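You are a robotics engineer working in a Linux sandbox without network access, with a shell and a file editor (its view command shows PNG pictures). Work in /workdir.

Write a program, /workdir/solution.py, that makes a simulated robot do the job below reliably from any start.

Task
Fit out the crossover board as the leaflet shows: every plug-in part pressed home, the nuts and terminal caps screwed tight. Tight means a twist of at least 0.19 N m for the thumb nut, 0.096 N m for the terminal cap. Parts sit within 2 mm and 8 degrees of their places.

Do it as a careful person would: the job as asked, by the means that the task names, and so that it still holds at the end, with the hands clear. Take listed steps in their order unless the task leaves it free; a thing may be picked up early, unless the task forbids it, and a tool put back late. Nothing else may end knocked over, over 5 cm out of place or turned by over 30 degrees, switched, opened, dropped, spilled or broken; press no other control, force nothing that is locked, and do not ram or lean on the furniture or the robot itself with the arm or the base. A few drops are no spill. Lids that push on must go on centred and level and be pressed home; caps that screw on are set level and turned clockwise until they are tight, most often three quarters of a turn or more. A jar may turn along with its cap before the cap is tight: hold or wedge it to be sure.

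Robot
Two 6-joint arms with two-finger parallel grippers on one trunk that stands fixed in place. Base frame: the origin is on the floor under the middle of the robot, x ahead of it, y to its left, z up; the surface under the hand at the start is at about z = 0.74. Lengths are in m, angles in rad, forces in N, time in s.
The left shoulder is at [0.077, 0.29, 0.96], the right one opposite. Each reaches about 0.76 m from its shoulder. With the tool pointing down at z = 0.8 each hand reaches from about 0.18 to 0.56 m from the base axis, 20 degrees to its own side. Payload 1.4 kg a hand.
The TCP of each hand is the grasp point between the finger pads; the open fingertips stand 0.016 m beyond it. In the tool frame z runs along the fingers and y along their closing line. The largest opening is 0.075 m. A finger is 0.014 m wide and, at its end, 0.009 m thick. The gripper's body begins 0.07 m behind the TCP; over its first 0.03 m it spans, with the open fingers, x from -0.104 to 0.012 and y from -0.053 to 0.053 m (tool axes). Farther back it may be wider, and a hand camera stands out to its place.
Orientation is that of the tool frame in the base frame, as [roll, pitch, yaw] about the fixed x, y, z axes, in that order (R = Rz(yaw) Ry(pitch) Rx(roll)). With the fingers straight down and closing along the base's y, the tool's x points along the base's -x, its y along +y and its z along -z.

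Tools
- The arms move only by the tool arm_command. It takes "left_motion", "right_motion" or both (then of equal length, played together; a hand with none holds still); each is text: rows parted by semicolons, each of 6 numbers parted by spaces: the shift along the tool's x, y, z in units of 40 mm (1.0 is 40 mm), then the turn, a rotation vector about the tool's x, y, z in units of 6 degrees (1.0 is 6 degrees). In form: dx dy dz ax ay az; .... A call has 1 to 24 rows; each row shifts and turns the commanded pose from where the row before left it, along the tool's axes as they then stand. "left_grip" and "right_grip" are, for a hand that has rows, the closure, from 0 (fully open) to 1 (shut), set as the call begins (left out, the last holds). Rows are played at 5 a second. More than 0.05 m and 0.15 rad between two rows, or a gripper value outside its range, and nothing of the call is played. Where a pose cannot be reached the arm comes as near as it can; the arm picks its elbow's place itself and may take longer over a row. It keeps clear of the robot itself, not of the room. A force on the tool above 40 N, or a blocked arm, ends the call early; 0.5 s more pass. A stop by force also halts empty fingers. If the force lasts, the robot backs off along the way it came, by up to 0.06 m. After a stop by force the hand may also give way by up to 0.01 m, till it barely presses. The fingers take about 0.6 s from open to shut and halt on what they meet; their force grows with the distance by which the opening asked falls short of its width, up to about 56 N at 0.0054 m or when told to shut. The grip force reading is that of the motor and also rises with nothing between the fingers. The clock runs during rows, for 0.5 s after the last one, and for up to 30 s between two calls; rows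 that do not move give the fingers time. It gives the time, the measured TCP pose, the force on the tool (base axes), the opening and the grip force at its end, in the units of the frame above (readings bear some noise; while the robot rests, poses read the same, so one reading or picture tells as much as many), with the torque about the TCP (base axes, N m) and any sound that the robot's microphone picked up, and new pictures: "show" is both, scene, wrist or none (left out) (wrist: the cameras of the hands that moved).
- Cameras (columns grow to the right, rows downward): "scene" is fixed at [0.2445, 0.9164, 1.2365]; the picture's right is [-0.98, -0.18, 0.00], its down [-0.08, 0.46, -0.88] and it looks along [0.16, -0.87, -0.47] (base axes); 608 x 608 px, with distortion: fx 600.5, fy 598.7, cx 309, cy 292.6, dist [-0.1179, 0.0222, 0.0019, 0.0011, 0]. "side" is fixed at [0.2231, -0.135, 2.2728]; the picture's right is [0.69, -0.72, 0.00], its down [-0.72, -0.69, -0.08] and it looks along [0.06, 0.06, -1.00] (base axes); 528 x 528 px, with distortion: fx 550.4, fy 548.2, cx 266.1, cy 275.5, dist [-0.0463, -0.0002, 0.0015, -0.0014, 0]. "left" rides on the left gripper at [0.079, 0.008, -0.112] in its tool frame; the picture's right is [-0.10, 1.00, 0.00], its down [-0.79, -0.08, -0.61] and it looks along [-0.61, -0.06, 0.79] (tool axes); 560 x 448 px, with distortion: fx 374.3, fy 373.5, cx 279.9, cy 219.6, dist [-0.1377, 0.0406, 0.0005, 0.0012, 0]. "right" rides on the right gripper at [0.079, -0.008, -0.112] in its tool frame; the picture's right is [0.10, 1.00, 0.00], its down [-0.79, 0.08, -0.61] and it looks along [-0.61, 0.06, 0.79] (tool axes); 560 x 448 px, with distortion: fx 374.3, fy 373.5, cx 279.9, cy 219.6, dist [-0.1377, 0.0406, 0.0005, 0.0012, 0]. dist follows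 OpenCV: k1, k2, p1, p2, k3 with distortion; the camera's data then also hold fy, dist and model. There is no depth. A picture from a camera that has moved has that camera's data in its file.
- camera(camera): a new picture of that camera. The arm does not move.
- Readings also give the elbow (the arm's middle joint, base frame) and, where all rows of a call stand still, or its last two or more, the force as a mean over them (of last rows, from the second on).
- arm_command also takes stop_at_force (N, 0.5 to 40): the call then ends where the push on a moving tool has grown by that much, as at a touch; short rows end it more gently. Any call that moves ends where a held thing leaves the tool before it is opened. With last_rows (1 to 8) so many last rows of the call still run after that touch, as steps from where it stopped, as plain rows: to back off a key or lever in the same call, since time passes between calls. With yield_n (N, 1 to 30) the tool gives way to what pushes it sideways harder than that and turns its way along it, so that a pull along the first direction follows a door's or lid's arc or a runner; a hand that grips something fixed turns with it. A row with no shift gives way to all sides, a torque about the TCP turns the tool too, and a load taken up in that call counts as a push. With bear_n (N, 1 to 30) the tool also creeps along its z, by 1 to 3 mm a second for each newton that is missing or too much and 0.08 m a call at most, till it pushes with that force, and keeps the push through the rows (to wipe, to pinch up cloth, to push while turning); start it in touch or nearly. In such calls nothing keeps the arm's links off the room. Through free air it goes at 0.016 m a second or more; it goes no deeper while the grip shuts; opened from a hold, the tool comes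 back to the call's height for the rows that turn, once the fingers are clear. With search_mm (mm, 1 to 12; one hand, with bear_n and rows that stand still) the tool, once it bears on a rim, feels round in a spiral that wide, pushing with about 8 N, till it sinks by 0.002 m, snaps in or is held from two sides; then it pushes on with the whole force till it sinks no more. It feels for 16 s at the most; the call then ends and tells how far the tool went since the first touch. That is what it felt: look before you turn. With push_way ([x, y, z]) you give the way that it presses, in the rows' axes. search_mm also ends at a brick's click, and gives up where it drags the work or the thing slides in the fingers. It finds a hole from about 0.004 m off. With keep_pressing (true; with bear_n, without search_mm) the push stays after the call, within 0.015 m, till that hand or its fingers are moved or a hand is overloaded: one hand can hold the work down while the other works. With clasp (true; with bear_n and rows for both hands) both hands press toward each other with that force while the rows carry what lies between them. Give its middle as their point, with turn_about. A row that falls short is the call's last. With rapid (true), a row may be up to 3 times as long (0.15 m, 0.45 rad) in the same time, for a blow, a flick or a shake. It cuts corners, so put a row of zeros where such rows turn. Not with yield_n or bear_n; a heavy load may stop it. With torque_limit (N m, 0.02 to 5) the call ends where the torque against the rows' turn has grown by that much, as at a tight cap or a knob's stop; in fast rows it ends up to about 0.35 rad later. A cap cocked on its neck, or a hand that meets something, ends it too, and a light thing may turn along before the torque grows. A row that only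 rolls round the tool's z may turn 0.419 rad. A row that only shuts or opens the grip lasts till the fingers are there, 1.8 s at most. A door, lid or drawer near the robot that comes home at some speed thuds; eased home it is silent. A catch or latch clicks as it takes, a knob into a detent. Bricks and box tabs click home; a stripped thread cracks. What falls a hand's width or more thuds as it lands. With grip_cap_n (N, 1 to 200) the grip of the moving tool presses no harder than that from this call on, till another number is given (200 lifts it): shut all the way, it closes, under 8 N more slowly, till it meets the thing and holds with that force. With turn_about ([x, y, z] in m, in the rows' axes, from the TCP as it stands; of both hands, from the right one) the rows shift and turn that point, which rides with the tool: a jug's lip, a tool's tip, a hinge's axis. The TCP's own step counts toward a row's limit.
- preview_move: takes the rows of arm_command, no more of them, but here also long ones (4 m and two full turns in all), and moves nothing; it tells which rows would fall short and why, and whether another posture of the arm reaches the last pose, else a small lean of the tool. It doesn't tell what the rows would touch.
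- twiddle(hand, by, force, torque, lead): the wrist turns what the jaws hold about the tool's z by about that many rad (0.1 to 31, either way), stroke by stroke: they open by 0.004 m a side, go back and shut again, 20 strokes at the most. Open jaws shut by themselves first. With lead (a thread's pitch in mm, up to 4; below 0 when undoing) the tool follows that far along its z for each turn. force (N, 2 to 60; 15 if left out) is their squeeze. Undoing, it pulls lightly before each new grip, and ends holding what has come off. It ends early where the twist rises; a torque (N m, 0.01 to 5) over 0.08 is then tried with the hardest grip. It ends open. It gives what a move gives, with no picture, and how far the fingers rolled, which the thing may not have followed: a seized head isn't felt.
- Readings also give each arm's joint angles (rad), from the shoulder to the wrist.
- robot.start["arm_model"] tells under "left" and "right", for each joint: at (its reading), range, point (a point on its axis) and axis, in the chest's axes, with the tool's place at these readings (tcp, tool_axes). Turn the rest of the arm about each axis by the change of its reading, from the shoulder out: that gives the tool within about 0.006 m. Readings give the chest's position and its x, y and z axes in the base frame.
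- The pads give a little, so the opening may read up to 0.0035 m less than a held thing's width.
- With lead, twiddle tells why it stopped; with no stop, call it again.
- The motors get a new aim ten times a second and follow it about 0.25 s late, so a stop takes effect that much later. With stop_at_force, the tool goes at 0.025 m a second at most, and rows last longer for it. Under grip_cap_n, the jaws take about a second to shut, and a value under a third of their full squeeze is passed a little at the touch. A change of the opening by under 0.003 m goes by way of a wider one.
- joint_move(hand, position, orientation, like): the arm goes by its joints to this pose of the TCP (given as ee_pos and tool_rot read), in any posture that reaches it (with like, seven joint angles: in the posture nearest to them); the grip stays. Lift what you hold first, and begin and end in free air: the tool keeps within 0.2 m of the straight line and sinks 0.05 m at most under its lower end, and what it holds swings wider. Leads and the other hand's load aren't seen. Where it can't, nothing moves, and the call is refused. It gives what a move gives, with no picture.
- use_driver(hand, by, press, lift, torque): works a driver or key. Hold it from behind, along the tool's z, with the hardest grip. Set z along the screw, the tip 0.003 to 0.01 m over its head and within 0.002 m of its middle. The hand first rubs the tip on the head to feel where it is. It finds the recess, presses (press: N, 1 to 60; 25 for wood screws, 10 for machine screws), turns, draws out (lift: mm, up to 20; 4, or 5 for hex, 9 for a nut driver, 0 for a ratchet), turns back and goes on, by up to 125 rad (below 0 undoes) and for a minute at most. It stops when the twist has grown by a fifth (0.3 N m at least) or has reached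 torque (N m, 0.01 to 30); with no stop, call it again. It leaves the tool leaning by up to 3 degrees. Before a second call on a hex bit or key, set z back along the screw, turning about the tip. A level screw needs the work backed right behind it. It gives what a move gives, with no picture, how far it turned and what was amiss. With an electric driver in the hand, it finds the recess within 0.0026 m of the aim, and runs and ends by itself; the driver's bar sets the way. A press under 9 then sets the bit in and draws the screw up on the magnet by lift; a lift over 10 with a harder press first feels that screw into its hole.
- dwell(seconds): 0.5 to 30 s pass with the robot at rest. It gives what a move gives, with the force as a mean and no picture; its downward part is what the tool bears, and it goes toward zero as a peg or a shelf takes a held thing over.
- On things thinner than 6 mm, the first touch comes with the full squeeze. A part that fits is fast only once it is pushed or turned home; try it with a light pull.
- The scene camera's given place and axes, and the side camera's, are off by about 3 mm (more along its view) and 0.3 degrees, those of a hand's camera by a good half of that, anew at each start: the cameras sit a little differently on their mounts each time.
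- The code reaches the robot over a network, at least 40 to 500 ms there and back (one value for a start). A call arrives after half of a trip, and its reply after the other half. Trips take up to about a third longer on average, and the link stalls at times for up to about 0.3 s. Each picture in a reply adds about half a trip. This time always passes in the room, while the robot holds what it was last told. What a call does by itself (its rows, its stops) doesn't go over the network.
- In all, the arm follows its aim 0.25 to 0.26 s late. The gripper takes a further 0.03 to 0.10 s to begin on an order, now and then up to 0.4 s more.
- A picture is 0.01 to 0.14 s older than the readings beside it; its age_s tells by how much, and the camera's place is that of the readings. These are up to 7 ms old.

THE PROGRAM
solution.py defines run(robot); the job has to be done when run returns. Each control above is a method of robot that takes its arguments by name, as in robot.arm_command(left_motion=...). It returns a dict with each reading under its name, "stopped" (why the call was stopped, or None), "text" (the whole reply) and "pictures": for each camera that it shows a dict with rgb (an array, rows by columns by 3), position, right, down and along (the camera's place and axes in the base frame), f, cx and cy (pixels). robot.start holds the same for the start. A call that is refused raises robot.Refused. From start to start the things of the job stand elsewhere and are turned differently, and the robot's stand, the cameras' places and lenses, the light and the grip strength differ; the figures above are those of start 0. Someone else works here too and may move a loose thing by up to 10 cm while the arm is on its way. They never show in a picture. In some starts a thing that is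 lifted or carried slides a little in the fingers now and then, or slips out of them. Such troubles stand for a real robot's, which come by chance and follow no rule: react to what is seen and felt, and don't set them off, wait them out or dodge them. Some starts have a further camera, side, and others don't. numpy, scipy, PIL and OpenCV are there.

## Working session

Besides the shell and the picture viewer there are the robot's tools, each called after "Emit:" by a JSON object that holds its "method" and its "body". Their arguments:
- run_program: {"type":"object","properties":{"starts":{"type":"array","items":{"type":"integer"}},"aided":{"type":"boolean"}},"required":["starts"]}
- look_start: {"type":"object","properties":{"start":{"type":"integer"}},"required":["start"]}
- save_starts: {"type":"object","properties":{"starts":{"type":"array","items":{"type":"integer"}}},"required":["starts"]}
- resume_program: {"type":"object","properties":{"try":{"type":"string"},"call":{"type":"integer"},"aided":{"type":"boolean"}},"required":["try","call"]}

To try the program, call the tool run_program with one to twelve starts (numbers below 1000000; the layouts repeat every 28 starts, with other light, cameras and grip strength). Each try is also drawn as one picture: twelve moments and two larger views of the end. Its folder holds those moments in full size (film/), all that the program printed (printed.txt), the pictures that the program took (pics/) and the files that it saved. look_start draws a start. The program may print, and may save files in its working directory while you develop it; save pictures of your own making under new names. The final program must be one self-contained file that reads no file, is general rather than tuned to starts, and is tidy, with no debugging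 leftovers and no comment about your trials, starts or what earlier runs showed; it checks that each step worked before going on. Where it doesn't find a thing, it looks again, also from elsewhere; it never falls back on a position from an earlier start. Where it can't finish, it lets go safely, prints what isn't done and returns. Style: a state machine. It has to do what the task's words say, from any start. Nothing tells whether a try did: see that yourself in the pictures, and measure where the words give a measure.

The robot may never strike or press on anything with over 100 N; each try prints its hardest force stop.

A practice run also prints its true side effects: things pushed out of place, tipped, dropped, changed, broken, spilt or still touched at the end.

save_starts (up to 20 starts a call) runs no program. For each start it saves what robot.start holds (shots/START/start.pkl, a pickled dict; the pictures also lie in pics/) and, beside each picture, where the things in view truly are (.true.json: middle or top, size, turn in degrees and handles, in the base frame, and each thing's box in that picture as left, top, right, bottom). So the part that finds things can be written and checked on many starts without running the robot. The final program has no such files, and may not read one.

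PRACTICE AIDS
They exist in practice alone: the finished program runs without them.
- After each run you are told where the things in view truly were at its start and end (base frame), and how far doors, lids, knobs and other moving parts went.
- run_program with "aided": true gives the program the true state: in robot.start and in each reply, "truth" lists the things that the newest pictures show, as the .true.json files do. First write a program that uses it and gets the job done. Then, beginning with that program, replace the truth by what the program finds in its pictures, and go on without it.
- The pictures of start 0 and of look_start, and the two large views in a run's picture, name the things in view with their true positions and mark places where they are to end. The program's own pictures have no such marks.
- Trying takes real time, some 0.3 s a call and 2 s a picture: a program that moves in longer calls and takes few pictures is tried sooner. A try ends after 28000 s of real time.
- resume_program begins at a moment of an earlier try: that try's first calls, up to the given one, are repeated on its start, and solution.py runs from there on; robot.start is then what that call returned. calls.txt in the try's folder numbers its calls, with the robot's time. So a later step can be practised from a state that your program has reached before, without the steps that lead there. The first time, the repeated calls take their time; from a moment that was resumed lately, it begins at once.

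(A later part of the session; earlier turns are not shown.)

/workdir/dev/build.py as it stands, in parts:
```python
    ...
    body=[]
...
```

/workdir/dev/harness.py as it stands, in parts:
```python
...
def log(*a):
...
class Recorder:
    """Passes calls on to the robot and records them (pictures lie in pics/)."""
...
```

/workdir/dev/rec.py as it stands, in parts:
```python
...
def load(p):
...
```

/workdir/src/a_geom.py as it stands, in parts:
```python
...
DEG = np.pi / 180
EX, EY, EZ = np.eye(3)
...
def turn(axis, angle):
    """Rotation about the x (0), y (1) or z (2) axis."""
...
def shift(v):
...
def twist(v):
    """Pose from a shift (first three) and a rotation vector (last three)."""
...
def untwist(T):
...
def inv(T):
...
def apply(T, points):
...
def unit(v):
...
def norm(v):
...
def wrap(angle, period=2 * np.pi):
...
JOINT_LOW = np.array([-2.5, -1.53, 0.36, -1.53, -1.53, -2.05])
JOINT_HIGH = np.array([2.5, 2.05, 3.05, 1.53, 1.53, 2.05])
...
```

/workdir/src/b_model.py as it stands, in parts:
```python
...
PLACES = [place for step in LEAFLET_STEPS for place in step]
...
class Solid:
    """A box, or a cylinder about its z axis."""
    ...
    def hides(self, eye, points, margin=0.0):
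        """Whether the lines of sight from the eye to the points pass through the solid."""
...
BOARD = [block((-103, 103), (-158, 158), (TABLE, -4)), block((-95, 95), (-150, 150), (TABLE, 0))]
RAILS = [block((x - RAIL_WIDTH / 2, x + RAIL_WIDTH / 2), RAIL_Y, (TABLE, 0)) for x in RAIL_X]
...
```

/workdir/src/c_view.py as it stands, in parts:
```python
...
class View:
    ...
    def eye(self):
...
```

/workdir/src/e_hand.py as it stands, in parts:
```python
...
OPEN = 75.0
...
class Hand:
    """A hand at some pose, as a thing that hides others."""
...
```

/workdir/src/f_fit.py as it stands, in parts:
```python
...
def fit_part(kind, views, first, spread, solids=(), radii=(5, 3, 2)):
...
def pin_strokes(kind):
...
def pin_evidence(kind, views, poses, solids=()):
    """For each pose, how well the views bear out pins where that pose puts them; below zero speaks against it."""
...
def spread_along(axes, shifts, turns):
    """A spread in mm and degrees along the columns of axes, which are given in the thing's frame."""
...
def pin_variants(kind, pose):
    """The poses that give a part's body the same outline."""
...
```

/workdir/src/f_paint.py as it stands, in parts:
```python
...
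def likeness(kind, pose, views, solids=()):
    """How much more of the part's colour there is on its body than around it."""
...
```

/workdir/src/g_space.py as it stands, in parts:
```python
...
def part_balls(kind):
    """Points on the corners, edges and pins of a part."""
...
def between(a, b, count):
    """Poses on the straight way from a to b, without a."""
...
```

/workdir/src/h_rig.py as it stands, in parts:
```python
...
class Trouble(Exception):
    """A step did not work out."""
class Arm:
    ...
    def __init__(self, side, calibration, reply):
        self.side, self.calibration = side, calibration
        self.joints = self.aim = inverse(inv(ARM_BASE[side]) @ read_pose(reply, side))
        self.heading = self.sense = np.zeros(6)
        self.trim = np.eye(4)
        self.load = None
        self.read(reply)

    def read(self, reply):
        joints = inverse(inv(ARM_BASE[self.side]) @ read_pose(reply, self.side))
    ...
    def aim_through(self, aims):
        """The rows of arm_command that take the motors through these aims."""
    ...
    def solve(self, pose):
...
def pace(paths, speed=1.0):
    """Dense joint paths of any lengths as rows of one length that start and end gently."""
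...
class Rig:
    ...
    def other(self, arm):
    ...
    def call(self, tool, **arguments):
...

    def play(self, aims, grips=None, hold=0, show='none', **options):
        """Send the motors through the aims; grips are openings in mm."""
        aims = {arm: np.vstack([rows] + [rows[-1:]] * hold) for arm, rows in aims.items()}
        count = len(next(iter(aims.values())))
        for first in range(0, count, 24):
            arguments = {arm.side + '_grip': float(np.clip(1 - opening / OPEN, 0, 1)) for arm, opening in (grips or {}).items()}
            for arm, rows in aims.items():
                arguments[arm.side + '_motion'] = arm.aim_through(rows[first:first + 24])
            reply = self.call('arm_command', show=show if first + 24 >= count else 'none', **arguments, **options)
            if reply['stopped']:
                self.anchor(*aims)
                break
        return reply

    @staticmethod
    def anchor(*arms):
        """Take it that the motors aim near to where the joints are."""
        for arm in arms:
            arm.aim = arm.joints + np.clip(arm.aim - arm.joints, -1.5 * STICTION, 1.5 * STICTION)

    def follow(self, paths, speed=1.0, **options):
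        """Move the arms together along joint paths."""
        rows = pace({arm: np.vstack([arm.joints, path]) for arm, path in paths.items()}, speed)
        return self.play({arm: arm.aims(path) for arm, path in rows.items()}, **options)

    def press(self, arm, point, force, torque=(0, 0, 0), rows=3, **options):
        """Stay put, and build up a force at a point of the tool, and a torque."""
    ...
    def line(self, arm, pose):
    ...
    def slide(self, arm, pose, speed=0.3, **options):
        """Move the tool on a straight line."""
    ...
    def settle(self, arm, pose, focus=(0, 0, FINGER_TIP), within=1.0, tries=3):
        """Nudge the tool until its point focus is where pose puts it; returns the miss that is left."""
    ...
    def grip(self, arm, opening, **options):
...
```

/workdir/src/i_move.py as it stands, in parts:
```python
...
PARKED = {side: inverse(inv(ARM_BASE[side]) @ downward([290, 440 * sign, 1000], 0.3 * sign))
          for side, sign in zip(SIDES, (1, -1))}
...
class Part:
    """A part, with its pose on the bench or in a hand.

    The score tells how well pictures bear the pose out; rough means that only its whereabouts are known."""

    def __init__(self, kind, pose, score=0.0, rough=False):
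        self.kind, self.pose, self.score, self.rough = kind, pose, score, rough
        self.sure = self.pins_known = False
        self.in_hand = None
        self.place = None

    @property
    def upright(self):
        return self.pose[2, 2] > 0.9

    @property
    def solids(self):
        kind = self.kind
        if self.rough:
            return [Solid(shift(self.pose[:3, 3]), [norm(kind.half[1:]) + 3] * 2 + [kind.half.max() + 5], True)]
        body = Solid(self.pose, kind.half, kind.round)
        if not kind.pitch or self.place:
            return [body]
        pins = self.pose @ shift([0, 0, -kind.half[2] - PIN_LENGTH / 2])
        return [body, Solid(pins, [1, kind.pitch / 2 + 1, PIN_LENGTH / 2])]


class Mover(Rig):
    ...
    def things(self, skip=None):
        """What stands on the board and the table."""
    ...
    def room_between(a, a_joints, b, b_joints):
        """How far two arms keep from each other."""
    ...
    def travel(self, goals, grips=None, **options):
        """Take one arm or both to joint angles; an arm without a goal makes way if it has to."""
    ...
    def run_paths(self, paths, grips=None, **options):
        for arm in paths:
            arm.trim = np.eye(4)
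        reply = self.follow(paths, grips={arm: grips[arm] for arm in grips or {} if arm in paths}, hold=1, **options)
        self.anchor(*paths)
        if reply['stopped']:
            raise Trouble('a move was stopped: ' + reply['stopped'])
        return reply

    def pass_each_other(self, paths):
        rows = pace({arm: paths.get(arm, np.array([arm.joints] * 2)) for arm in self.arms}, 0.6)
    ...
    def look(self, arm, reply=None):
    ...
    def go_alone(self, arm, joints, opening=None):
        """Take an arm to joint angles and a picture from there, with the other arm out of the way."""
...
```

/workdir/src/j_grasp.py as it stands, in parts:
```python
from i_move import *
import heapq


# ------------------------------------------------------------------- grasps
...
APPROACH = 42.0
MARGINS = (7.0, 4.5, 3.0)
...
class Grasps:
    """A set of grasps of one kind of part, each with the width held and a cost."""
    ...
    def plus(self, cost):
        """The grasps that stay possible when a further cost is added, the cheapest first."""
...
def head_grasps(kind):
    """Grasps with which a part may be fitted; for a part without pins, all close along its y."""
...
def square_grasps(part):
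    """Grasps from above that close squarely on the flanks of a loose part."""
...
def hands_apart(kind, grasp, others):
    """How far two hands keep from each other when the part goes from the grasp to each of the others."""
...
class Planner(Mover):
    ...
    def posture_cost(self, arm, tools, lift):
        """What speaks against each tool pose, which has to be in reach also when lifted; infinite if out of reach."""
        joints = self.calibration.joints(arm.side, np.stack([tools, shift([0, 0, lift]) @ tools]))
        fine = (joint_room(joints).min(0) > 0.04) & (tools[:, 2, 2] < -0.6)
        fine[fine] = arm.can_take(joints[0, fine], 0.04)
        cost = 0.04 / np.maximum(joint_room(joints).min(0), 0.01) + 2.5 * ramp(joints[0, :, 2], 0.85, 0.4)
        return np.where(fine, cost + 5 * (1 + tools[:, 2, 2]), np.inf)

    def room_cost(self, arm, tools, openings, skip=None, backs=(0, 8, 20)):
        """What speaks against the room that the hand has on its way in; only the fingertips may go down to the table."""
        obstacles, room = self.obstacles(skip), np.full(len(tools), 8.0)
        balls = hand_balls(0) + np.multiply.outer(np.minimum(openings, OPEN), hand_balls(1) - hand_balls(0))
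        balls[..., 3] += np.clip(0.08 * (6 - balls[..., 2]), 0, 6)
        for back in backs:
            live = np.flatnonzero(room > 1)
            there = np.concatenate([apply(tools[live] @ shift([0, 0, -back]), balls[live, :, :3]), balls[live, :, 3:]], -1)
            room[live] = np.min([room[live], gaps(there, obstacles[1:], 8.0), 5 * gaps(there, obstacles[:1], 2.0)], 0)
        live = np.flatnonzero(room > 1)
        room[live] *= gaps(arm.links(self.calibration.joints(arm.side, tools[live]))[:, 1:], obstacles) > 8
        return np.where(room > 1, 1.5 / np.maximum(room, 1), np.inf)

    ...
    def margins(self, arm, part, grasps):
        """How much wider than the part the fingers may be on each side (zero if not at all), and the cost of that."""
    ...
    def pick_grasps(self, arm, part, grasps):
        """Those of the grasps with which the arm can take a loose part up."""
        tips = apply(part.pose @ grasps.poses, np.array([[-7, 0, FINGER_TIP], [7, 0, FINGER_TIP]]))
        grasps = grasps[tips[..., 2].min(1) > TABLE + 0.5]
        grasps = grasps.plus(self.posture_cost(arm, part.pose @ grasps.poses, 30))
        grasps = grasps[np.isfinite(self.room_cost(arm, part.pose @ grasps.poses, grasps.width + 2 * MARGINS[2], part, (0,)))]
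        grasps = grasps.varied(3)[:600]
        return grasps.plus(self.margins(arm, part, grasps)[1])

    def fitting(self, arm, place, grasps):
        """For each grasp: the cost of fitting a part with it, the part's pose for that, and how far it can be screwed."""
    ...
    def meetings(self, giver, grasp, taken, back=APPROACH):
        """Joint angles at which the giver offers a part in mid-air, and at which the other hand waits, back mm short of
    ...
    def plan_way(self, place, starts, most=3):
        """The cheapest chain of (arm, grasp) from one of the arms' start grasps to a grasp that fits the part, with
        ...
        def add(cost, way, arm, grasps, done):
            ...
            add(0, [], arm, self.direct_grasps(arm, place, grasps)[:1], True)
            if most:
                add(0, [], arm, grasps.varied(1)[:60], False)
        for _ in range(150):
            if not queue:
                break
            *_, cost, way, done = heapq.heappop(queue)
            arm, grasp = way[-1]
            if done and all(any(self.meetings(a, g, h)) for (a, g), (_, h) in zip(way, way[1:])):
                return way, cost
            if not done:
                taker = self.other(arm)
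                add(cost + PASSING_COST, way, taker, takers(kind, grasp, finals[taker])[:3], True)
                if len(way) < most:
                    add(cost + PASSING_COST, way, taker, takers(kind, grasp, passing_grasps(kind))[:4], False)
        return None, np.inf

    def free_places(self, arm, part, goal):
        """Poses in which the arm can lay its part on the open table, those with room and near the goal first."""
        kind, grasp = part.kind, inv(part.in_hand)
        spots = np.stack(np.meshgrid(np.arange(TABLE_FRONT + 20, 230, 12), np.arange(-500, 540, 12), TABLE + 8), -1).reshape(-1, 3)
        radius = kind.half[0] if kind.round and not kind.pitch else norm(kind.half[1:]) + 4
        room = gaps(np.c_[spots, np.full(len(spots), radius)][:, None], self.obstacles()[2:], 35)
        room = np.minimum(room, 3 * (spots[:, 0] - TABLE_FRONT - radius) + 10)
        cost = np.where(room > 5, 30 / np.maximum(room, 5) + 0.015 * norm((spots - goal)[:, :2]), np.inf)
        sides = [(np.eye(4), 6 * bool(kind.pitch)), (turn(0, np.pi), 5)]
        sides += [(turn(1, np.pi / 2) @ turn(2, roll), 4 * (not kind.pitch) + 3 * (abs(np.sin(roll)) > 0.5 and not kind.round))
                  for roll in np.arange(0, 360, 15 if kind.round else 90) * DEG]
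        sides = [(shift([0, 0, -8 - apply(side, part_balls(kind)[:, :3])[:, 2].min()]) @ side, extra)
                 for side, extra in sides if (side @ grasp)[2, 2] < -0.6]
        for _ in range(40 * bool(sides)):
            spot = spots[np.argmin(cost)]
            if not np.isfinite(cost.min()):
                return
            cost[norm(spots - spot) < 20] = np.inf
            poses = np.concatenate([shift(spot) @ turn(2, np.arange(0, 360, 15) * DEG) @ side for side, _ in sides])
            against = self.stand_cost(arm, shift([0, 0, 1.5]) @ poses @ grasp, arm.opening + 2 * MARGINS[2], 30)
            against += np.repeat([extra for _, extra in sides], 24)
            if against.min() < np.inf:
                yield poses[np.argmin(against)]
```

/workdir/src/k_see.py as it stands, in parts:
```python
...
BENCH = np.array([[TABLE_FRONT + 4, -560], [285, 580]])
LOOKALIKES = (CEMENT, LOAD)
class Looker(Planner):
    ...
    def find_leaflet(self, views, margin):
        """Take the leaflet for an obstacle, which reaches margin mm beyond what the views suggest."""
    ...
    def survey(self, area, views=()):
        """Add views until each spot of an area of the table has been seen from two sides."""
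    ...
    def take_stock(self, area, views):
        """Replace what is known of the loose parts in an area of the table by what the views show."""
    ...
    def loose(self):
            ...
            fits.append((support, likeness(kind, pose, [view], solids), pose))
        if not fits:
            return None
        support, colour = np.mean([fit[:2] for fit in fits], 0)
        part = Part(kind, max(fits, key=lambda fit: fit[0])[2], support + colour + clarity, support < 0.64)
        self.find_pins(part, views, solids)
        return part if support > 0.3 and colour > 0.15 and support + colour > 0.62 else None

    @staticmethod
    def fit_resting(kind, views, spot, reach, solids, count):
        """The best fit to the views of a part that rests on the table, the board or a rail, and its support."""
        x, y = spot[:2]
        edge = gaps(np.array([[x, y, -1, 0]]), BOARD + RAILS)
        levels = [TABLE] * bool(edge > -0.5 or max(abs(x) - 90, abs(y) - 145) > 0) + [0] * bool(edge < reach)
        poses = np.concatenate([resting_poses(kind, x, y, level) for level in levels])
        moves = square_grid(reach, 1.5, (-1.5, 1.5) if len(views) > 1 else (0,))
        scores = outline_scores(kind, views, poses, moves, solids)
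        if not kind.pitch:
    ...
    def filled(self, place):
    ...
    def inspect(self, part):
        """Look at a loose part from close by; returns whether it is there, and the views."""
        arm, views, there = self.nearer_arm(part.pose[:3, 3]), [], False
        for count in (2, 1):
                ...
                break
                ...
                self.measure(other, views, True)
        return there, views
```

```bash
cd /workdir; python - <<'E'
s=open('src/h_rig.py').read()
a=s.index("    def play(");b=s.index("    @staticmethod\n    def anchor")
s=s[:a]+'''    def play(self, aims, grips=None, hold=0, show='none', **options):
        """Send the motors through the aims; grips are openings in mm. Only a torque limit may end the move early."""
        aims = {arm: np.vstack([rows] + [rows[-1:]] * hold) for arm, rows in aims.items()}
        count = len(next(iter(aims.values())))
        for first in range(0, count, 24):
            arguments = {arm.side + '_grip': float(np.clip(1 - opening / OPEN, 0, 1)) for arm, opening in (grips or {}).items()}
            before = {arm: arm.aim for arm in aims}
            for arm, rows in aims.items():
                arguments[arm.side + '_motion'] = arm.aim_through(rows[first:first + 24])
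            try:
                reply = self.call('arm_command', show=show if first + 24 >= count else 'none', **arguments, **options)
            except self.robot.Refused as refusal:
                for arm in aims:
                    arm.aim = before[arm]
                raise Trouble(f'a move was refused: {refusal}')
            if reply['stopped']:
                for arm in aims:
                    arm.aim = arm.joints.copy()
                if 'torque grew' not in reply['stopped']:
                    raise Trouble('a move was ' + reply['stopped'])
                break
        if any(arm.has_lost_load for arm in self.arms):
            raise Trouble('the part has slipped out of the fingers')
        return reply

'''+s[b:]
s=s.replace('''        self.load = None
        self.read(reply)
''','''        self.load = None
        self.clear_opening = None
        self.read(reply)
''')
s=s.replace('''    @property
    def mount(self):''','''    @property
    def has_lost_load(self):
        return bool(self.load) and self.opening < 4

    @property
    def mount(self):''')
open('src/h_rig.py','w').write(s)
s=open('src/i_move.py').read()
s=s.replace('''        if reply['stopped']:
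            raise Trouble('a move was stopped: ' + reply['stopped'])
        return reply

    def pass_each''','''        return reply

    def pass_each''')
s=s.replace("        self.in_hand = None\n        self.place = None\n","        self.in_hand = self.place = None\n        self.failures = 0\n")
open('src/i_move.py','w').write(s)
s=open('src/j_grasp.py').read()
s=s.replace("backs=(0, 8, 20)","backs=(0, 8, 20, APPROACH)")
s=s.replace('''        """What speaks against each tool pose, which has to be in reach also when lifted; infinite if out of reach."""
        joints = self.calibration.joints(arm.side, np.stack([tools, shift([0, 0, lift]) @ tools]))
''','''        """What speaks against each tool pose; infinite if it is out of reach, also when lifted or drawn back."""
        joints = self.calibration.joints(arm.side, np.stack([tools, shift([0, 0, lift]) @ tools, tools @ shift([0, 0, -APPROACH])]))
''')
s=s.replace('''    def free_places(self''','''    def best_way(self, part, place):
        """The chain of (arm, grasp) that takes a loose part to its place, if there is one."""
        starts = {arm: self.pick_grasps(arm, part, square_grasps(part)) for arm in self.arms}
        return self.plan_way(place, starts, 3 * (bool(part.kind.pitch) or not part.upright))[0]

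    def best_shift(self, part):
        """An arm and a grasp with which a loose part can at least be moved, or None."""
        families = [square_grasps] + [partial(makeshift_grasps, lean=lean * DEG) for lean in (0, 12, -12, 20, -20)]
        options = []
        for family in families:
            for arm in self.arms:
                grasps = self.pick_grasps(arm, part, family(part))
                options += [(cost, arm, grasp) for cost, grasp in zip(grasps.cost[:1], grasps.poses)]
            if options and min(cost for cost, *_ in options) < 4.8:
                break
        return min(options, key=lambda option: option[0])[1:] if options else None

    def free_places(self''')
s=s.replace("        return grasps.plus(self.margins(arm, part, grasps)[1])\n","        return grasps.plus(self.margins(arm, part, grasps)[1] + self.random.uniform(0, 1.5 * part.failures, len(grasps)))\n")
s=s.replace("import heapq\n","import heapq\nfrom functools import partial\n")
s=s.replace("            if done and all(any(self.meetings(a, g, h)) for (a, g), (_, h) in zip(way, way[1:])):","            if done and all(next(self.meetings(a, g, h), None) for (a, g), (_, h) in zip(way, way[1:])):")
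open('src/j_grasp.py','w').write(s)
s=open('src/k_see.py').read()
s=s.replace('''        """Look at a loose part from close by; returns whether it is there, and the views."""''','''        """Look at a loose part from close by, and tell whether it is there."""''').replace("        return there, views\n","        return there\n")
open('src/k_see.py','w').write(s)
E
cat > src/l_work.py <<'E'
from k_see import *


# ------------------------------------------------------------------ handling

FULL_GRIP, GENTLE_GRIP = 200, 20


class Handler(Looker):
    """Picks parts up, looks at them in the hand, passes them on and lays them aside."""

    @property
    def holder(self):
        return next((arm for arm in self.arms if arm.load), None)

    def refit(self, kind, view, pose, spread, solids=()):
        """Fit a part to one view; if that comes out poorly, try again from poses farther off."""
        best = fit_part(kind, [view], pose, spread, solids, (8, 5, 3, 2))[:2]
        sight = unit(apply(inv(pose), view.eye))
        for _ in range(20):
            if best[1] > 0.62:
                break
            step = self.random.normal(0, 2.5, 6) @ spread
            step[:3] -= sight * (sight @ step[:3])
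            fit = fit_part(kind, [view], pose @ twist(step), spread, solids, (8, 5, 3, 2))[:2]
            best = fit if fit[1] > best[1] + 0.07 else best
        return best

    def check_hold(self, arm, view, shifts=(2, 0.4, 2), turns=(0.7, 4, 0.7)):
        """Measure with a hand's own camera how the part sits in its fingers; returns how well the view bears that out."""
        part = arm.load
        pose, support = self.refit(part.kind, view, arm.pose @ part.in_hand, spread_along(inv(part.in_hand), shifts, turns))
        if support > 0.35:
            part.in_hand = inv(arm.pose) @ pose
        return support

    def close_in(self, arm, tool):
        arm.clear_opening = arm.opening
        for back, speed in ((10, 0.4), (0, 0.15)):
            self.slide(arm, tool @ shift([0, 0, -back]), speed, hold=1)
            if norm(self.settle(arm, tool @ shift([0, 0, -back]))) > 4.5:
                raise Trouble('the fingers have met something')

    def take(self, arm, part, widths, force=FULL_GRIP):
        """Shut the fingers on a part that is between the widths wide; it comes to lie in the middle between them."""
        self.grip(arm, 0, hold=1 if force == FULL_GRIP else 4, grip_cap_n=force)
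        if not widths[0] - 4.5 < arm.opening < widths[1] + 1.5:
            raise Trouble(f'the fingers have missed the {part.kind.name}')
        part.in_hand = inv(arm.pose) @ part.pose
        part.in_hand[1, 3] = -(arm.opening + 1.5 - np.abs(part.in_hand[1, :3]) @ part.kind.size) / 2 * np.round(-part.in_hand[1, 2])
        for each in self.arms:
            each.load = part if each is arm else None

    def let_go(self, arm):
        part, arm.load = arm.load, None
        part.pose, part.in_hand = arm.pose @ part.in_hand, None
        arm.clear_opening = arm.opening + 2 * MARGINS[2] + 2

    def withdraw(self, arm, rise=30, **options):
        """Take a hand out of a tight spot: with a load it rises, without one it opens and backs off."""
        if not arm.load and arm.opening < arm.clear_opening - 1.5:
            self.play({arm: arm.joints[None]}, {arm: arm.clear_opening}, hold=1, grip_cap_n=FULL_GRIP)
        goal = shift([0, 0, rise]) @ arm.pose if arm.load else arm.pose @ shift([0, 0, -APPROACH + 5])
        path = np.clip(arm.solve(between(arm.pose, goal, 8)), JOINT_LOW, JOINT_HIGH)
        self.anchor(arm)
        arm.clear_opening = None
        return self.follow({arm: path}, 0.3, hold=1, **options)

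    def pick_up(self, arm, part, grasp):
        kind, grasps = part.kind, Grasps(part.kind, grasp[None])
        width, margin = grasps.width[0], self.margins(arm, part, grasps)[0][0]
        square = np.abs(grasp[2, 1]) < 0.02 and (kind.round or np.abs(grasp[:2, 1]).max() > 0.999)
        reply = self.go_alone(arm, arm.solve(part.pose @ grasp @ shift([0, 0, -APPROACH])), min(width + 2 * margin, OPEN))
        view, solids = self.look(arm, reply), BOARD + RAILS + self.things(part)
        pose, support = self.refit(kind, view, part.pose, spread_along(inv(part.pose), [2, 2, 0.7], [0.5, 0.5, 2]), solids)
        if support < 0.3 or norm((pose - part.pose)[:3, 3]) > 6 or (kind.colour in HUES and likeness(kind, pose, [view], solids) < 0.1):
            raise Trouble(f'the {kind.name} is not where it was')
        part.pose = pose
        self.close_in(arm, pose @ grasp)
        self.take(arm, part, (width, width) if square else (min(kind.size), width), FULL_GRIP if square else GENTLE_GRIP)
        view = self.look(arm, self.withdraw(arm, show='wrist'))
        return self.check_hold(arm, view) if square else self.check_hold(arm, view, (2, 2, 1), (2, 4, 8))

    def present(self, arm, used):
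        """Hold a part up to the other hand's camera so that its pins show, from a side not yet used; returns that view."""
        part, viewer = arm.load, self.other(arm)
        kind, grasp = part.kind, inv(part.in_hand)
        hand, body = Hand(grasp, arm.opening), Solid(np.eye(4), kind.half, kind.round)
        pins = np.vstack([pin_strokes(kind).reshape(-1, 3) * end for end in ((1,) if kind.round else (1, -1))])
        sides = turn(2, self.random.uniform(-np.pi, np.pi, 100)) @ turn(1, np.arccos(self.random.uniform(-0.8, 0.8, 100)))
        merits = [np.mean(~hand.hides(160 * way, pins) & ~body.hides(160 * way, pins)) - abs(way[2] + 0.6 * kind.round)
                  - np.mean(hand.hides(160 * way, part_balls(kind)[:, :3])) - 0.5 * sum(way @ side > 0.85 for side in used)
                  for way in sides[:, :3, 2]]
        draw = lambda low, high: self.random.uniform(low, high, 6000)
        for count in (6, 30):
            cameras = (sides[self.random.choice(np.argsort(merits)[-count:], 6000)] @ shift(draw(160, 200)[:, None] * EZ)
                       @ turn(0, np.pi) @ turn(2, draw(-np.pi, np.pi)) @ turn(0, -draw(4, 16) * DEG))
            for offer, watch in self.meetings(arm, grasp, cameras @ inv(viewer.mount), 0):
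                if self.room_between(arm, offer, viewer, watch) > 22:
                    return self.look(viewer, self.travel({arm: offer, viewer: watch}, {viewer: OPEN}, show='wrist'))
        raise Trouble(f'the {kind.name} cannot be held up to a camera')

    def examine(self, arm):
        """Find out with both hands' cameras how the part sits in the fingers, and where it has its pins."""
        part, used, evidence = arm.load, [], 0
        kind, variants = part.kind, pin_variants(part.kind, np.eye(4))
        for _ in range(3):
            view = self.present(arm, used)
            pose, support = self.refit(kind, view, arm.pose @ part.in_hand, spread_along(inv(part.in_hand), [2.5] * 3, [1.5, 4, 1.5]))
            used.append(unit(apply(inv(pose), view.eye)))
            if self.check_hold(arm, self.look(arm)) < 0.5 < support:
                part.in_hand = inv(arm.pose) @ pose
            if not kind.pitch:
                return
            evidence = evidence + support * pin_evidence(kind, [view], pose @ variants)
            best = variants[np.argmax(evidence)]
            alike = (np.abs(variants[:, :3, 1] @ best[:3, 1]) > 0.85) & (variants[:, :3, 2] @ best[:3, 2] > 0.5)
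            if evidence.max() > max(evidence[~alike].max() + 1.5, 1) and len(used) > kind.round:
                break
        if kind.round:
            turns = wrap(untwist(inv(best) @ variants[alike])[:, 5], np.pi)
            best = best @ turn(2, np.average(turns, weights=np.maximum(evidence[alike] - 0.6 * evidence.max(), 0) + 1e-9))
        part.in_hand, part.pins_known = part.in_hand @ best, True

    def hand_over(self, giver, taken):
        taker, part = self.other(giver), giver.load
        width, before = Grasps(part.kind, taken[None]).width[0], part.in_hand
        offer, wait = next(self.meetings(giver, inv(before), taken), (None, None))
        if offer is None:
            raise Trouble('the hands cannot meet')
        reply = self.travel({giver: offer, taker: wait}, {taker: width + 2 * MARGINS[1]}, show='wrist')
        views = [self.look(arm, reply) for arm in (giver, taker)]
        self.check_hold(giver, views[0])
        if hands_apart(part.kind, inv(part.in_hand), Grasps(part.kind, taken[None]))[0] < 0.5:
            return False
        part.pose, support = self.refit(part.kind, views[1], giver.pose @ part.in_hand, spread_along(np.eye(4), [1.5] * 3, [1] * 3))
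        if support < 0.25:
            raise Trouble(f'the {part.kind.name} is not where it should be')
        self.close_in(taker, part.pose @ taken)
        self.take(taker, part, (width, width))
        giver.clear_opening, taker.clear_opening = giver.opening + 2 * MARGINS[2] + 2, None
        self.grip(giver, giver.clear_opening, grip_cap_n=FULL_GRIP)
        reply = self.follow({arm: self.line(arm, arm.pose @ shift([0, 0, -25])) for arm in self.arms}, 0.3, show='wrist')
        giver.clear_opening = None
        self.check_hold(taker, self.look(taker, reply))
        return True

    def lay_aside(self, arm, place):
        """Put the part on the open table, if that can be done, where it can be taken from to the place."""
        part = arm.load
        goal = (arm.pose[:3, 3] + place.pose[:3, 3]) / 2 if part.kind.pitch else place.pose[:3, 3]
        poses = list(islice(self.free_places(arm, part, goal), 12))
        if not poses:
            raise Trouble(f'there is no room for the {part.kind.name}')
        pose = next((pose for pose in poses if self.best_way(Part(part.kind, pose), place)), poses[0])
        reply = self.go_alone(arm, arm.solve(shift([0, 0, 28]) @ pose @ inv(part.in_hand)))
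        self.check_hold(arm, self.look(arm, reply))
        arm.clear_opening = arm.opening
        self.slide(arm, shift([0, 0, 0.5]) @ pose @ inv(part.in_hand), 0.2, hold=1)
        self.press(arm, part.in_hand[:3, 3], [0, 0, -2], rows=2)
        self.let_go(arm)
        self.withdraw(arm)
E
cat > src/m_fit.py <<'E'
from l_work import *


# ------------------------------------------------------------------- fitting

THREAD_PITCH = 0.8
LIGHT_GRIP = 10


def chance_to_enter(kind, guesses, spots, blur):
    """The chance that a part goes in at each of the spots, if the right one is each of the guesses (x, y and turn)."""
    off = np.abs(guesses - spots[..., None, :])
    miss = np.hypot(off[..., 0] + off[..., 2] * kind.pitch / 2, off[..., 1])
    return 0.45 - 0.45 * np.tanh((miss - (1.1 if kind.pitch else 1.5 if kind.torque else 2.2)) / blur)


class Fitter(Handler):
    """Plugs parts in, sets them on their studs and screws them down."""

    @staticmethod
    def offset(arm, pose):
        """Where the part in the hand is from a pose: x, y and turn, and its height."""
        off = untwist(inv(pose) @ arm.pose @ arm.load.in_hand)
        return off[[0, 1, 5]], off[2]

    def touch_down(self, arm, pose, spot, top, bottom):
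        """Lower the part at a spot near the pose, from the height top until it rests or reaches the height bottom."""
        part = arm.load
        heights = np.concatenate([[top] * 2, np.arange(top, bottom, -2.0), [bottom]])
        path = arm.solve(pose @ shift([[*spot[:2], z] for z in heights]) @ turn(2, spot[2]) @ inv(part.in_hand))
        strain = arm.strain(path[-1], part.in_hand[:3, 3], [0, 0, -2.2])
        self.play({arm: np.vstack([(arm.aim + arm.joints) / 2, arm.joints, path, path[-1] + np.outer([0.5, 1], strain)])}, hold=2)

    def press_home(self, arm, pose):
        """Press a plug-in part that rests on its socket, and tell whether it has gone home and holds."""
        point, rest = arm.load.in_hand[:3, 3], self.offset(arm, pose)[1]
        for force in (17, 25):
            if 'snap' in self.press(arm, point, [0, 0, -force])['text']:
                return True
            if self.offset(arm, pose)[1] > rest - 0.2 * force - 2:
                return False
        self.press(arm, point, [0, 0, 4], rows=4)
        return self.offset(arm, pose)[1] < rest - 4.5

    def find_way_in(self, arm, place, pose):
        """Set the part down at the likeliest spots, one after the other, until it goes into its socket or onto its stud."""
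        kind, lift = place.kind, place.lift
        turn_doubt = (5 if kind.round else 1.2) * DEG * bool(kind.pitch)
        guesses = self.random.standard_t(4, (1500, 3)) * [1.1, 1.1, turn_doubt]
        weights, bias, spot = np.ones(len(guesses)), np.zeros(3), np.zeros(3)
        for _ in range(14):
            self.touch_down(arm, pose, spot + bias, lift + 5, lift - (2 if kind.pitch else 7))
            landed, height = self.offset(arm, pose)
            if not kind.pitch and height < lift - 3:
                return landed
            chances = chance_to_enter(kind, guesses, landed, 0.5)
            choices = chance_to_enter(kind, guesses, guesses[:200], 1.0) @ weights
            if kind.pitch and chances @ weights > 0.2 * choices.max():
                if self.press_home(arm, pose):
                    return landed
            if not kind.pitch or chances @ weights > 0.2 * choices.max():
                weights *= 1 - chances
            bias += 0.6 * np.clip(spot - landed, -3, 3)
            spot = guesses[np.argmax(chance_to_enter(kind, guesses, guesses[:200], 1.0) @ weights)]
        raise Trouble(f'the {kind.name} does not go in')

    def put_in(self, arm, place):
        """Take the part in the hand to its place; a nut or cap is given its first turn."""
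        part, kind = arm.load, place.kind
        (cost,), (pose,), (span,) = self.fitting(arm, place, Grasps(kind, inv(part.in_hand)[None]))
        if not np.isfinite(cost):
            raise Trouble(f'the {kind.name} cannot be fitted from this grasp')
        reply = self.go_alone(arm, arm.solve(shift([0, 0, place.lift + 13]) @ pose @ inv(part.in_hand)))
        if self.check_hold(arm, self.look(arm, reply), (1.5, 0.4, 1.5)) < 0.35:
            raise Trouble(f'the {kind.name} has moved in the fingers')
        arm.clear_opening = arm.opening
        landed, point = self.find_way_in(arm, place, pose), part.in_hand[:3, 3]
        height = self.offset(arm, pose)[1]
        if kind.torque:
            self.swing(arm, shift([0, 0, height]) @ pose, inv(part.in_hand), 0, -span, push=2, speed=1, torque_limit=0.1)
        elif not kind.pitch:
            self.touch_down(arm, pose, landed * 0.5, height, -1)
            if self.offset(arm, pose)[1] > 3:
                self.press(arm, point, [0, 0, -6])
            if self.offset(arm, pose)[1] > 3:
                raise Trouble(f'the {kind.name} does not go down')
        self.press(arm, point, [0, 0, 0])
        self.let_go(arm)
        part.pose, part.place, part.rough = shift([0, 0, height * bool(kind.torque)]) @ pose, place, False
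        return self.look(arm, self.withdraw(arm, show='wrist'))

    def swing(self, arm, pose, grasp, start, end, push=0.0, wait=0, speed=1.8, **options):
        """Turn the hand round a part at the pose, after wait rows for the fingers; returns the reply."""
        rows = pace({arm: arm.solve(pose @ turn(2, np.linspace(start, end, 20)) @ grasp)}, speed)[arm]
        aims = arm.aims(rows) + arm.strain(rows, inv(grasp)[:3, 3], [0, 0, -push])
        return self.play({arm: np.vstack([arm.aim] * wait + [aims])}, hold=1, rapid=speed > 1, **options)

    @staticmethod
    def swung(arm, pose, grasp):
        """How far the hand has turned clockwise from the pose."""
        now = inv(pose) @ arm.pose @ inv(grasp)
        return (0.5 - np.arctan2(now[1, 0], now[0, 0])) % (2 * np.pi) - 0.5

    def screw_down(self, part):
        """Turn a nut or cap that sits on its stud, stroke by stroke, until it is tight."""
        place, kind = part.place, part.kind
        grasps, options = head_grasps(kind), []
        for arm in self.arms:
            costs, poses, spans = self.fitting(arm, place, grasps)
            best = np.argmin(costs + grasps.cost)
            options.append((costs[best] + grasps.cost[best], arm, grasps.poses[best], poses[best], spans[best]))
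        cost, arm, grasp, seat, span = min(options, key=lambda option: option[0])
        if not np.isfinite(cost):
            raise Trouble(f'the {kind.name} is out of reach')
        height, wide = part.pose[2, 3] - seat[2, 3], kind.size[0] + 2 * MARGINS[0]
        pose = shift([0, 0, height]) @ seat
        self.look(arm, self.go_alone(arm, arm.solve(pose @ grasp @ shift([0, 0, -APPROACH])), wide))
        self.close_in(arm, pose @ grasp)
        arm.trim = np.eye(4)
        for stroke in range(int((height + 3) / THREAD_PITCH * 2 * np.pi / span) + 3):
            reply = self.swing(arm, pose, grasp, 0, -span, push=1.5 * (stroke == 0), wait=4,
                               grips={arm: 0}, grip_cap_n=LIGHT_GRIP, torque_limit=0.1)
            if arm.opening < kind.size[0] - 5:
                raise Trouble(f'the {kind.name} is not on its stud')
            if (reply['stopped'] or height < -1) and self.wrench(arm, kind, pose, grasp, span):
                part.pose = place.pose
                return self.look(arm, self.withdraw(arm, show='wrist'))
            angle = self.swung(arm, pose, grasp)
            height -= THREAD_PITCH * angle / (2 * np.pi)
            part.pose = pose = shift([0, 0, max(height, 0)]) @ seat
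            self.swing(arm, pose, grasp, -angle, 0, wait=2, grips={arm: wide})
        raise Trouble(f'the {kind.name} does not get tight')

    def wrench(self, arm, kind, pose, grasp, span):
        """Twist with the full grip for as long as the stroke lasts; tell whether the part has stopped turning."""
        point = inv(grasp)[:3, 3]
        self.grip(arm, 0, grip_cap_n=FULL_GRIP, hold=2)
        angle = self.swung(arm, pose, grasp)
        while angle < span - 6 * DEG:
            self.press(arm, point, [0, 0, 0], [0, 0, -0.75], rows=2)
            before, angle = angle, self.swung(arm, pose, grasp)
            if angle - before < 0.4 * DEG:
                self.press(arm, point, [0, 0, 0])
                return True
        self.press(arm, point, [0, 0, 0])
        return False
E
cat > src/n_main.py <<'E'
from m_fit import *
from collections import Counter
from enum import Enum, auto


# --------------------------------------------------------- the state machine

class State(Enum):
    FIND_BOARD = auto()
    CHOOSE = auto()
    LOCATE = auto()
    SEARCH = auto()
    PICK = auto()
    EXAMINE = auto()
    DECIDE = auto()
    SET_DOWN = auto()
    FIT = auto()
    TIGHTEN = auto()
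    RECOVER = auto()
    REVIEW = auto()
    FINISH = auto()
    END = auto()


MOST_FAILURES = 12


class Job:
    """Fits out the board place by place. Each state is a method of the same name that returns the next state."""

    def __init__(self, robot):
        self.rig = Fitter(robot)
        self.done, self.failures = set(), Counter()
        self.place = self.part = self.last_seen = None
        self.passes = self.reviews = 0

    def run(self):
        state = State.FIND_BOARD
        while state is not State.END:
            state = self.step(state)

    def step(self, state):
        try:
            return getattr(self, state.name.lower())()
        except Trouble as trouble:
            print(f'{state.name}: {trouble}')
            self.failures[self.place] += 1
            if self.part:
                self.part.failures += 1
            return State.RECOVER if self.failures[self.place] < MOST_FAILURES + 4 else State.FINISH

    def find_board(self):
        rig = self.rig
        views = rig.survey(BENCH, rig.find_board())
        rig.find_leaflet(views, 0)
        rig.take_stock(BENCH, views)
        return State.CHOOSE

    def choose(self):
        """Go on with the first open place in the leaflet's order; a nut needs its coil."""
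        self.part = None
        for self.place in PLACES:
            below = [place for place in PLACES if (place.x, place.y) == (self.place.x, self.place.y) and place.z < self.place.z]
            if self.place not in self.done and self.failures[self.place] < MOST_FAILURES and self.done.issuperset(below):
                return State.TIGHTEN if self.rig.filled(self.place) else State.LOCATE
        self.place = None
        return State.REVIEW

    def locate(self):
        rig, kind = self.rig, self.place.kind
        parts = [part for part in rig.loose() if part.kind is kind or (kind in LOOKALIKES and part.kind in LOOKALIKES and not part.sure)]
        if not parts:
            return State.SEARCH
        self.part = part = min(parts, key=lambda part: (part.kind is not kind, part.failures, -part.score))
        if not rig.inspect(part):
            rig.parts.remove(part)
            rig.mistaken.append((part.kind, part.pose[:3, 3]))
            self.last_seen = part.pose[:3, 3]
            return State.SEARCH
        part.sure |= part.kind is not kind
        return State.PICK if part.kind is kind else State.LOCATE

    def search(self):
        """Look around where a part was last seen, or else over the whole bench."""
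        rig, area = self.rig, BENCH
        if self.last_seen is None:
            rig.mistaken.clear()
        else:
            area = np.clip(self.last_seen[:2] + [[-140], [140]], *BENCH)
        self.failures[self.place] += 1 if self.last_seen is not None else 2
        self.last_seen = None
        rig.take_stock(area, rig.survey(area))
        return State.CHOOSE

    def pick(self):
        """Take the part up; if it cannot be reached, move the nearest one away."""
        rig, self.passes = self.rig, 0
        way = rig.best_way(self.part, self.place)
        start = way[0] if way else rig.best_shift(self.part)
        if start is None:
            middle = self.part.pose[:3, 3]
            others = [part for part in rig.loose() if part is not self.part and norm(part.pose[:3, 3] - middle) < 90]
            self.part = min(others, key=lambda part: norm(part.pose[:3, 3] - middle) + 30 * part.failures, default=None)
            start = self.part and rig.inspect(self.part) and rig.best_shift(self.part)
        if not start:
            raise Trouble(f'the {self.place.kind.name} cannot be reached')
        support = rig.pick_up(start[0], self.part, start[1])
        if not way:
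            return State.SET_DOWN
        return State.EXAMINE if support < 0.45 or (self.part.kind.pitch and not self.part.pins_known) else State.DECIDE

    def examine(self):
        self.rig.examine(self.rig.holder)
        return State.DECIDE

    def decide(self):
        """Fit the part from the present grasp if that will do; else pass it to the other hand, or lay it aside."""
        rig, arm, part = self.rig, self.rig.holder, self.part
        most = max(4 - self.passes, 0) if part.kind.pitch or not part.upright else 0
        way = rig.plan_way(self.place, {arm: Grasps(part.kind, inv(part.in_hand)[None])}, min(most, 3))[0]
        if way is None:
            return State.SET_DOWN
        if len(way) == 1:
            return State.FIT
        self.passes += 1
        rig.hand_over(arm, way[1][1])
        return State.DECIDE

    def set_down(self):
        self.failures[self.place] += 1
        self.rig.lay_aside(self.rig.holder, self.place)
        return State.CHOOSE

    def fit(self):
        view = self.rig.put_in(self.rig.holder, self.place)
        if not self.place.kind.torque:
            self.done.add(self.place)
        return State.CHOOSE

    def tighten(self):
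        view = self.rig.screw_down(self.rig.filled(self.place))
        self.done.add(self.place)
        return State.CHOOSE

    def recover(self):
        """Get the hands clear, and find out what they still hold."""
        rig = self.rig
        rig.call('dwell', seconds=0.6)
        for arm in rig.arms:
            if arm.has_lost_load:
                rig.parts.remove(arm.load)
                arm.load, self.last_seen = None, arm.pose[:3, 3]
        for arm in rig.arms:
            if arm.clear_opening is not None:
                rig.withdraw(arm, self.rise(arm))
        if rig.leaflet is None or not rig.parts and not self.place:
            return State.FIND_BOARD
        if not rig.holder:
            return State.CHOOSE if self.last_seen is None else State.SEARCH
        return State.SET_DOWN if self.part.kind is not self.place.kind or self.part.failures % 4 == 0 else State.EXAMINE

    def rise(self, arm):
        """How far a hand has to rise for its part to clear the place."""
        return np.clip(self.place.mouth + 40 - arm.pose[2, 3], 20, 60)

    def review(self):
        return State.FINISH

    def finish(self):
        rig = self.rig
        try:
            rig.travel({arm: PARKED[arm.side] for arm in rig.arms})
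        except Trouble as trouble:
            print(f'The arms could not be parked: {trouble}')
        for place in PLACES:
            if place not in self.done:
                print(f'Not done: the {place.kind.name} at x = {place.x} mm, y = {place.y} mm on the board')
        return State.END


def run(robot):
    Job(robot).run()
E
cat > dev/trace.py <<'E'
def _wrap(cls, name, after=None, before=None):
    old = getattr(cls, name)
    def new(self, *a, **k):
        note = before(self, *a, **k) if before else None
        out = old(self, *a, **k)
        if after: after(self, out, note, *a, **k)
        return out
    setattr(cls, name, new)
def _at(m): return f'#{m.robot.count}'
def _r(x, n=1): return np.round(np.array(x, float), n).tolist()
def _step(j, state):
    log(f'{_at(j.rig)} t{getattr(j.rig, "clock", 0):.0f} cpu{time.process_time():.0f} {state.name}', j.place.kind.name if j.place and state.name in ('LOCATE', 'TIGHTEN', 'SEARCH') else '') if state.name != 'CHOOSE' else 0
_wrap(Job, 'step', before=_step)
def _call(m, out, note, *a, **k):
    m.clock = out['clock']; m.reply = out
    x = [l.strip() for l in out['text'].splitlines() if 'heard' in l]
    if x or (out['stopped'] and 'torque grew' not in out['stopped']): log('   ', _at(m), x, out['stopped'] or '')
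_wrap(Rig, 'call', _call)
_wrap(Looker, 'take_stock', lambda m, o, n, area, v: log('    stock', len(v), [(p.kind.name[:6], _r(p.pose[:2, 3], 0), _r(p.score)) for p in m.loose() if np.all((p.pose[:2, 3] > area[0]) & (p.pose[:2, 3] < area[1]))]))
_wrap(Looker, 'measure', lambda m, o, n, p, v, l: log('    measure', p.kind.name, len(v), o, _r(p.pose[:3, 3]), 'up', _r(p.pose[2, :3], 2), 'score', _r(p.score - 1, 2), 'rough' * bool(p.rough), 'pins' * bool(p.pins_known)))
_wrap(Handler, 'refit', lambda m, o, n, kind, view, pose, *a: log('    refit', _at(m), _r(o[1], 2), _r(show(inv(pose) @ o[0]))))
_wrap(Handler, 'pick_up', before=lambda m, arm, p, g: log('    pick', arm.side, 'closing', _r(g[:3, 1], 2), 'z', _r(g[:3, 2], 2), 'at', _r(g[:3, 3]), 'down', _r((p.pose @ g)[2, 2], 2)))
_wrap(Handler, 'take', lambda m, o, n, arm, p, w, *a: log('    took', _at(m), arm.side, _r(w), _r(arm.opening)))
_wrap(Handler, 'hand_over', before=lambda m, arm, g: log('    pass', 'closing', _r(g[:3, 1], 2), 'z', _r(g[:3, 2], 2), 'at', _r(g[:3, 3])))
_wrap(Handler, 'examine', lambda m, o, n, arm: log('    examined', _r(show(inv(n) @ arm.load.in_hand))), lambda m, arm: arm.load.in_hand)
_wrap(Handler, 'lay_aside', lambda m, o, n, *a: log('    laid', _r(n.pose[:3, 3])), lambda m, arm, pl: arm.load)
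def _settle(m, o, n, arm, pose):
    if norm(o) > 1.5: log('    settle', _at(m), _r(o))
_wrap(Rig, 'settle', _settle)
def _td(m, o, n, arm, pose, spot, *a):
    off, z = m.offset(arm, pose); log('    touch', _at(m), 'aim', _r(spot * [1, 1, 57.3]), 'got', _r(off * [1, 1, 57.3]), 'z', _r(z))
_wrap(Fitter, 'touch_down', _td)
def _ph(m, o, n, arm, pose):
    off, z = m.offset(arm, pose); log('      press', o, _r(off * [1, 1, 57.3]), 'z', _r(z), 'F', _r(arm.force))
_wrap(Fitter, 'press_home', _ph)
def _lg(m, arm):
    pl = min(PLACES, key=lambda p: norm(p.pose[:3, 3] - (arm.pose @ arm.load.in_hand)[:3, 3]))
    log('    release', arm.side, 'off', _r((arm.pose @ arm.load.in_hand)[:3, 3] - pl.pose[:3, 3]), 'tool x', _r(arm.pose[:3, 0], 2), 'z', _r(arm.pose[:3, 2], 2))
_wrap(Handler, 'let_go', before=_lg)
def _sw(m, o, n, arm, pose, grasp, a, b, **k):
    if o['stopped'] or (b < a and k.get('push')): log('    swing', _at(m), arm.side, _r((a - b) / DEG), 'got', _r(m.swung(arm, pose, grasp) / DEG), 'z', _r(pose[2, 3]), 'tilt', _r(grasp[2, 2], 2), 'op', _r(arm.opening), 'stopped' * bool(o['stopped']))
_wrap(Fitter, 'swing', _sw)
def _pr(m, o, n, arm, point, force, torque=(0, 0, 0), **k):
    if torque[2]: log('      twist', _at(m), torque[2], 'moved', _r(show(inv(n) @ arm.pose)[5]), 'T', _r(o[arm.side + '_wrist_torque'], 2), 'lag', _r((arm.aim - arm.joints)[5] * 1e3, 0))
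_wrap(Rig, 'press', _pr, lambda m, arm, *a, **k: arm.pose)
def _seen(m, view, n, arm_or_part, place=None):
    place = place or arm_or_part.place; part = m.filled(place); solids = BOARD + m.things(part)
    pose, s, _ = fit_part(place.kind, [view], part.pose, spread_along(np.eye(4), [1, 1, 3], [1, 1, 2]), solids)
    log('    seen', _r(s, 2), _r(likeness(place.kind, pose, [view], solids), 2), _r(pose[:3, 3] - place.pose[:3, 3]))
_wrap(Fitter, 'put_in', _seen); _wrap(Fitter, 'screw_down', _seen)
def show(T): v = untwist(T); return np.r_[v[:3], v[3:] / DEG]
_print = print
def print(*a): log('!!!', *a); _print(*a)
def run(robot):
    job = Job(Recorder(robot))
    try: job.run()
    except Exception: log(traceback.format_exc())
    log('end', job.rig.robot.count, job.rig.clock, time.process_time())
E
cat > dev/exp11.py <<'E'
_wrench = Fitter.wrench; _count = [0]
def wrench2(self, arm, kind, pose, grasp, span):
    ok = _wrench(self, arm, kind, pose, grasp, span)
    if ok:
        _count[0] += 1
        if _count[0] in (1, 4):
            for T in (0.9, 0.9, 1.2, 1.2, 1.6, 2.0): self.press(arm, inv(grasp)[:3, 3], [0, 0, 0], [0, 0, -T], rows=3)
            self.press(arm, inv(grasp)[:3, 3], [0, 0, 0])
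    return ok
Fitter.wrench = wrench2
E
python dev/build.py dev/harness.py dev/trace.py dev/exp11.py
```

```text
2674 lines
```

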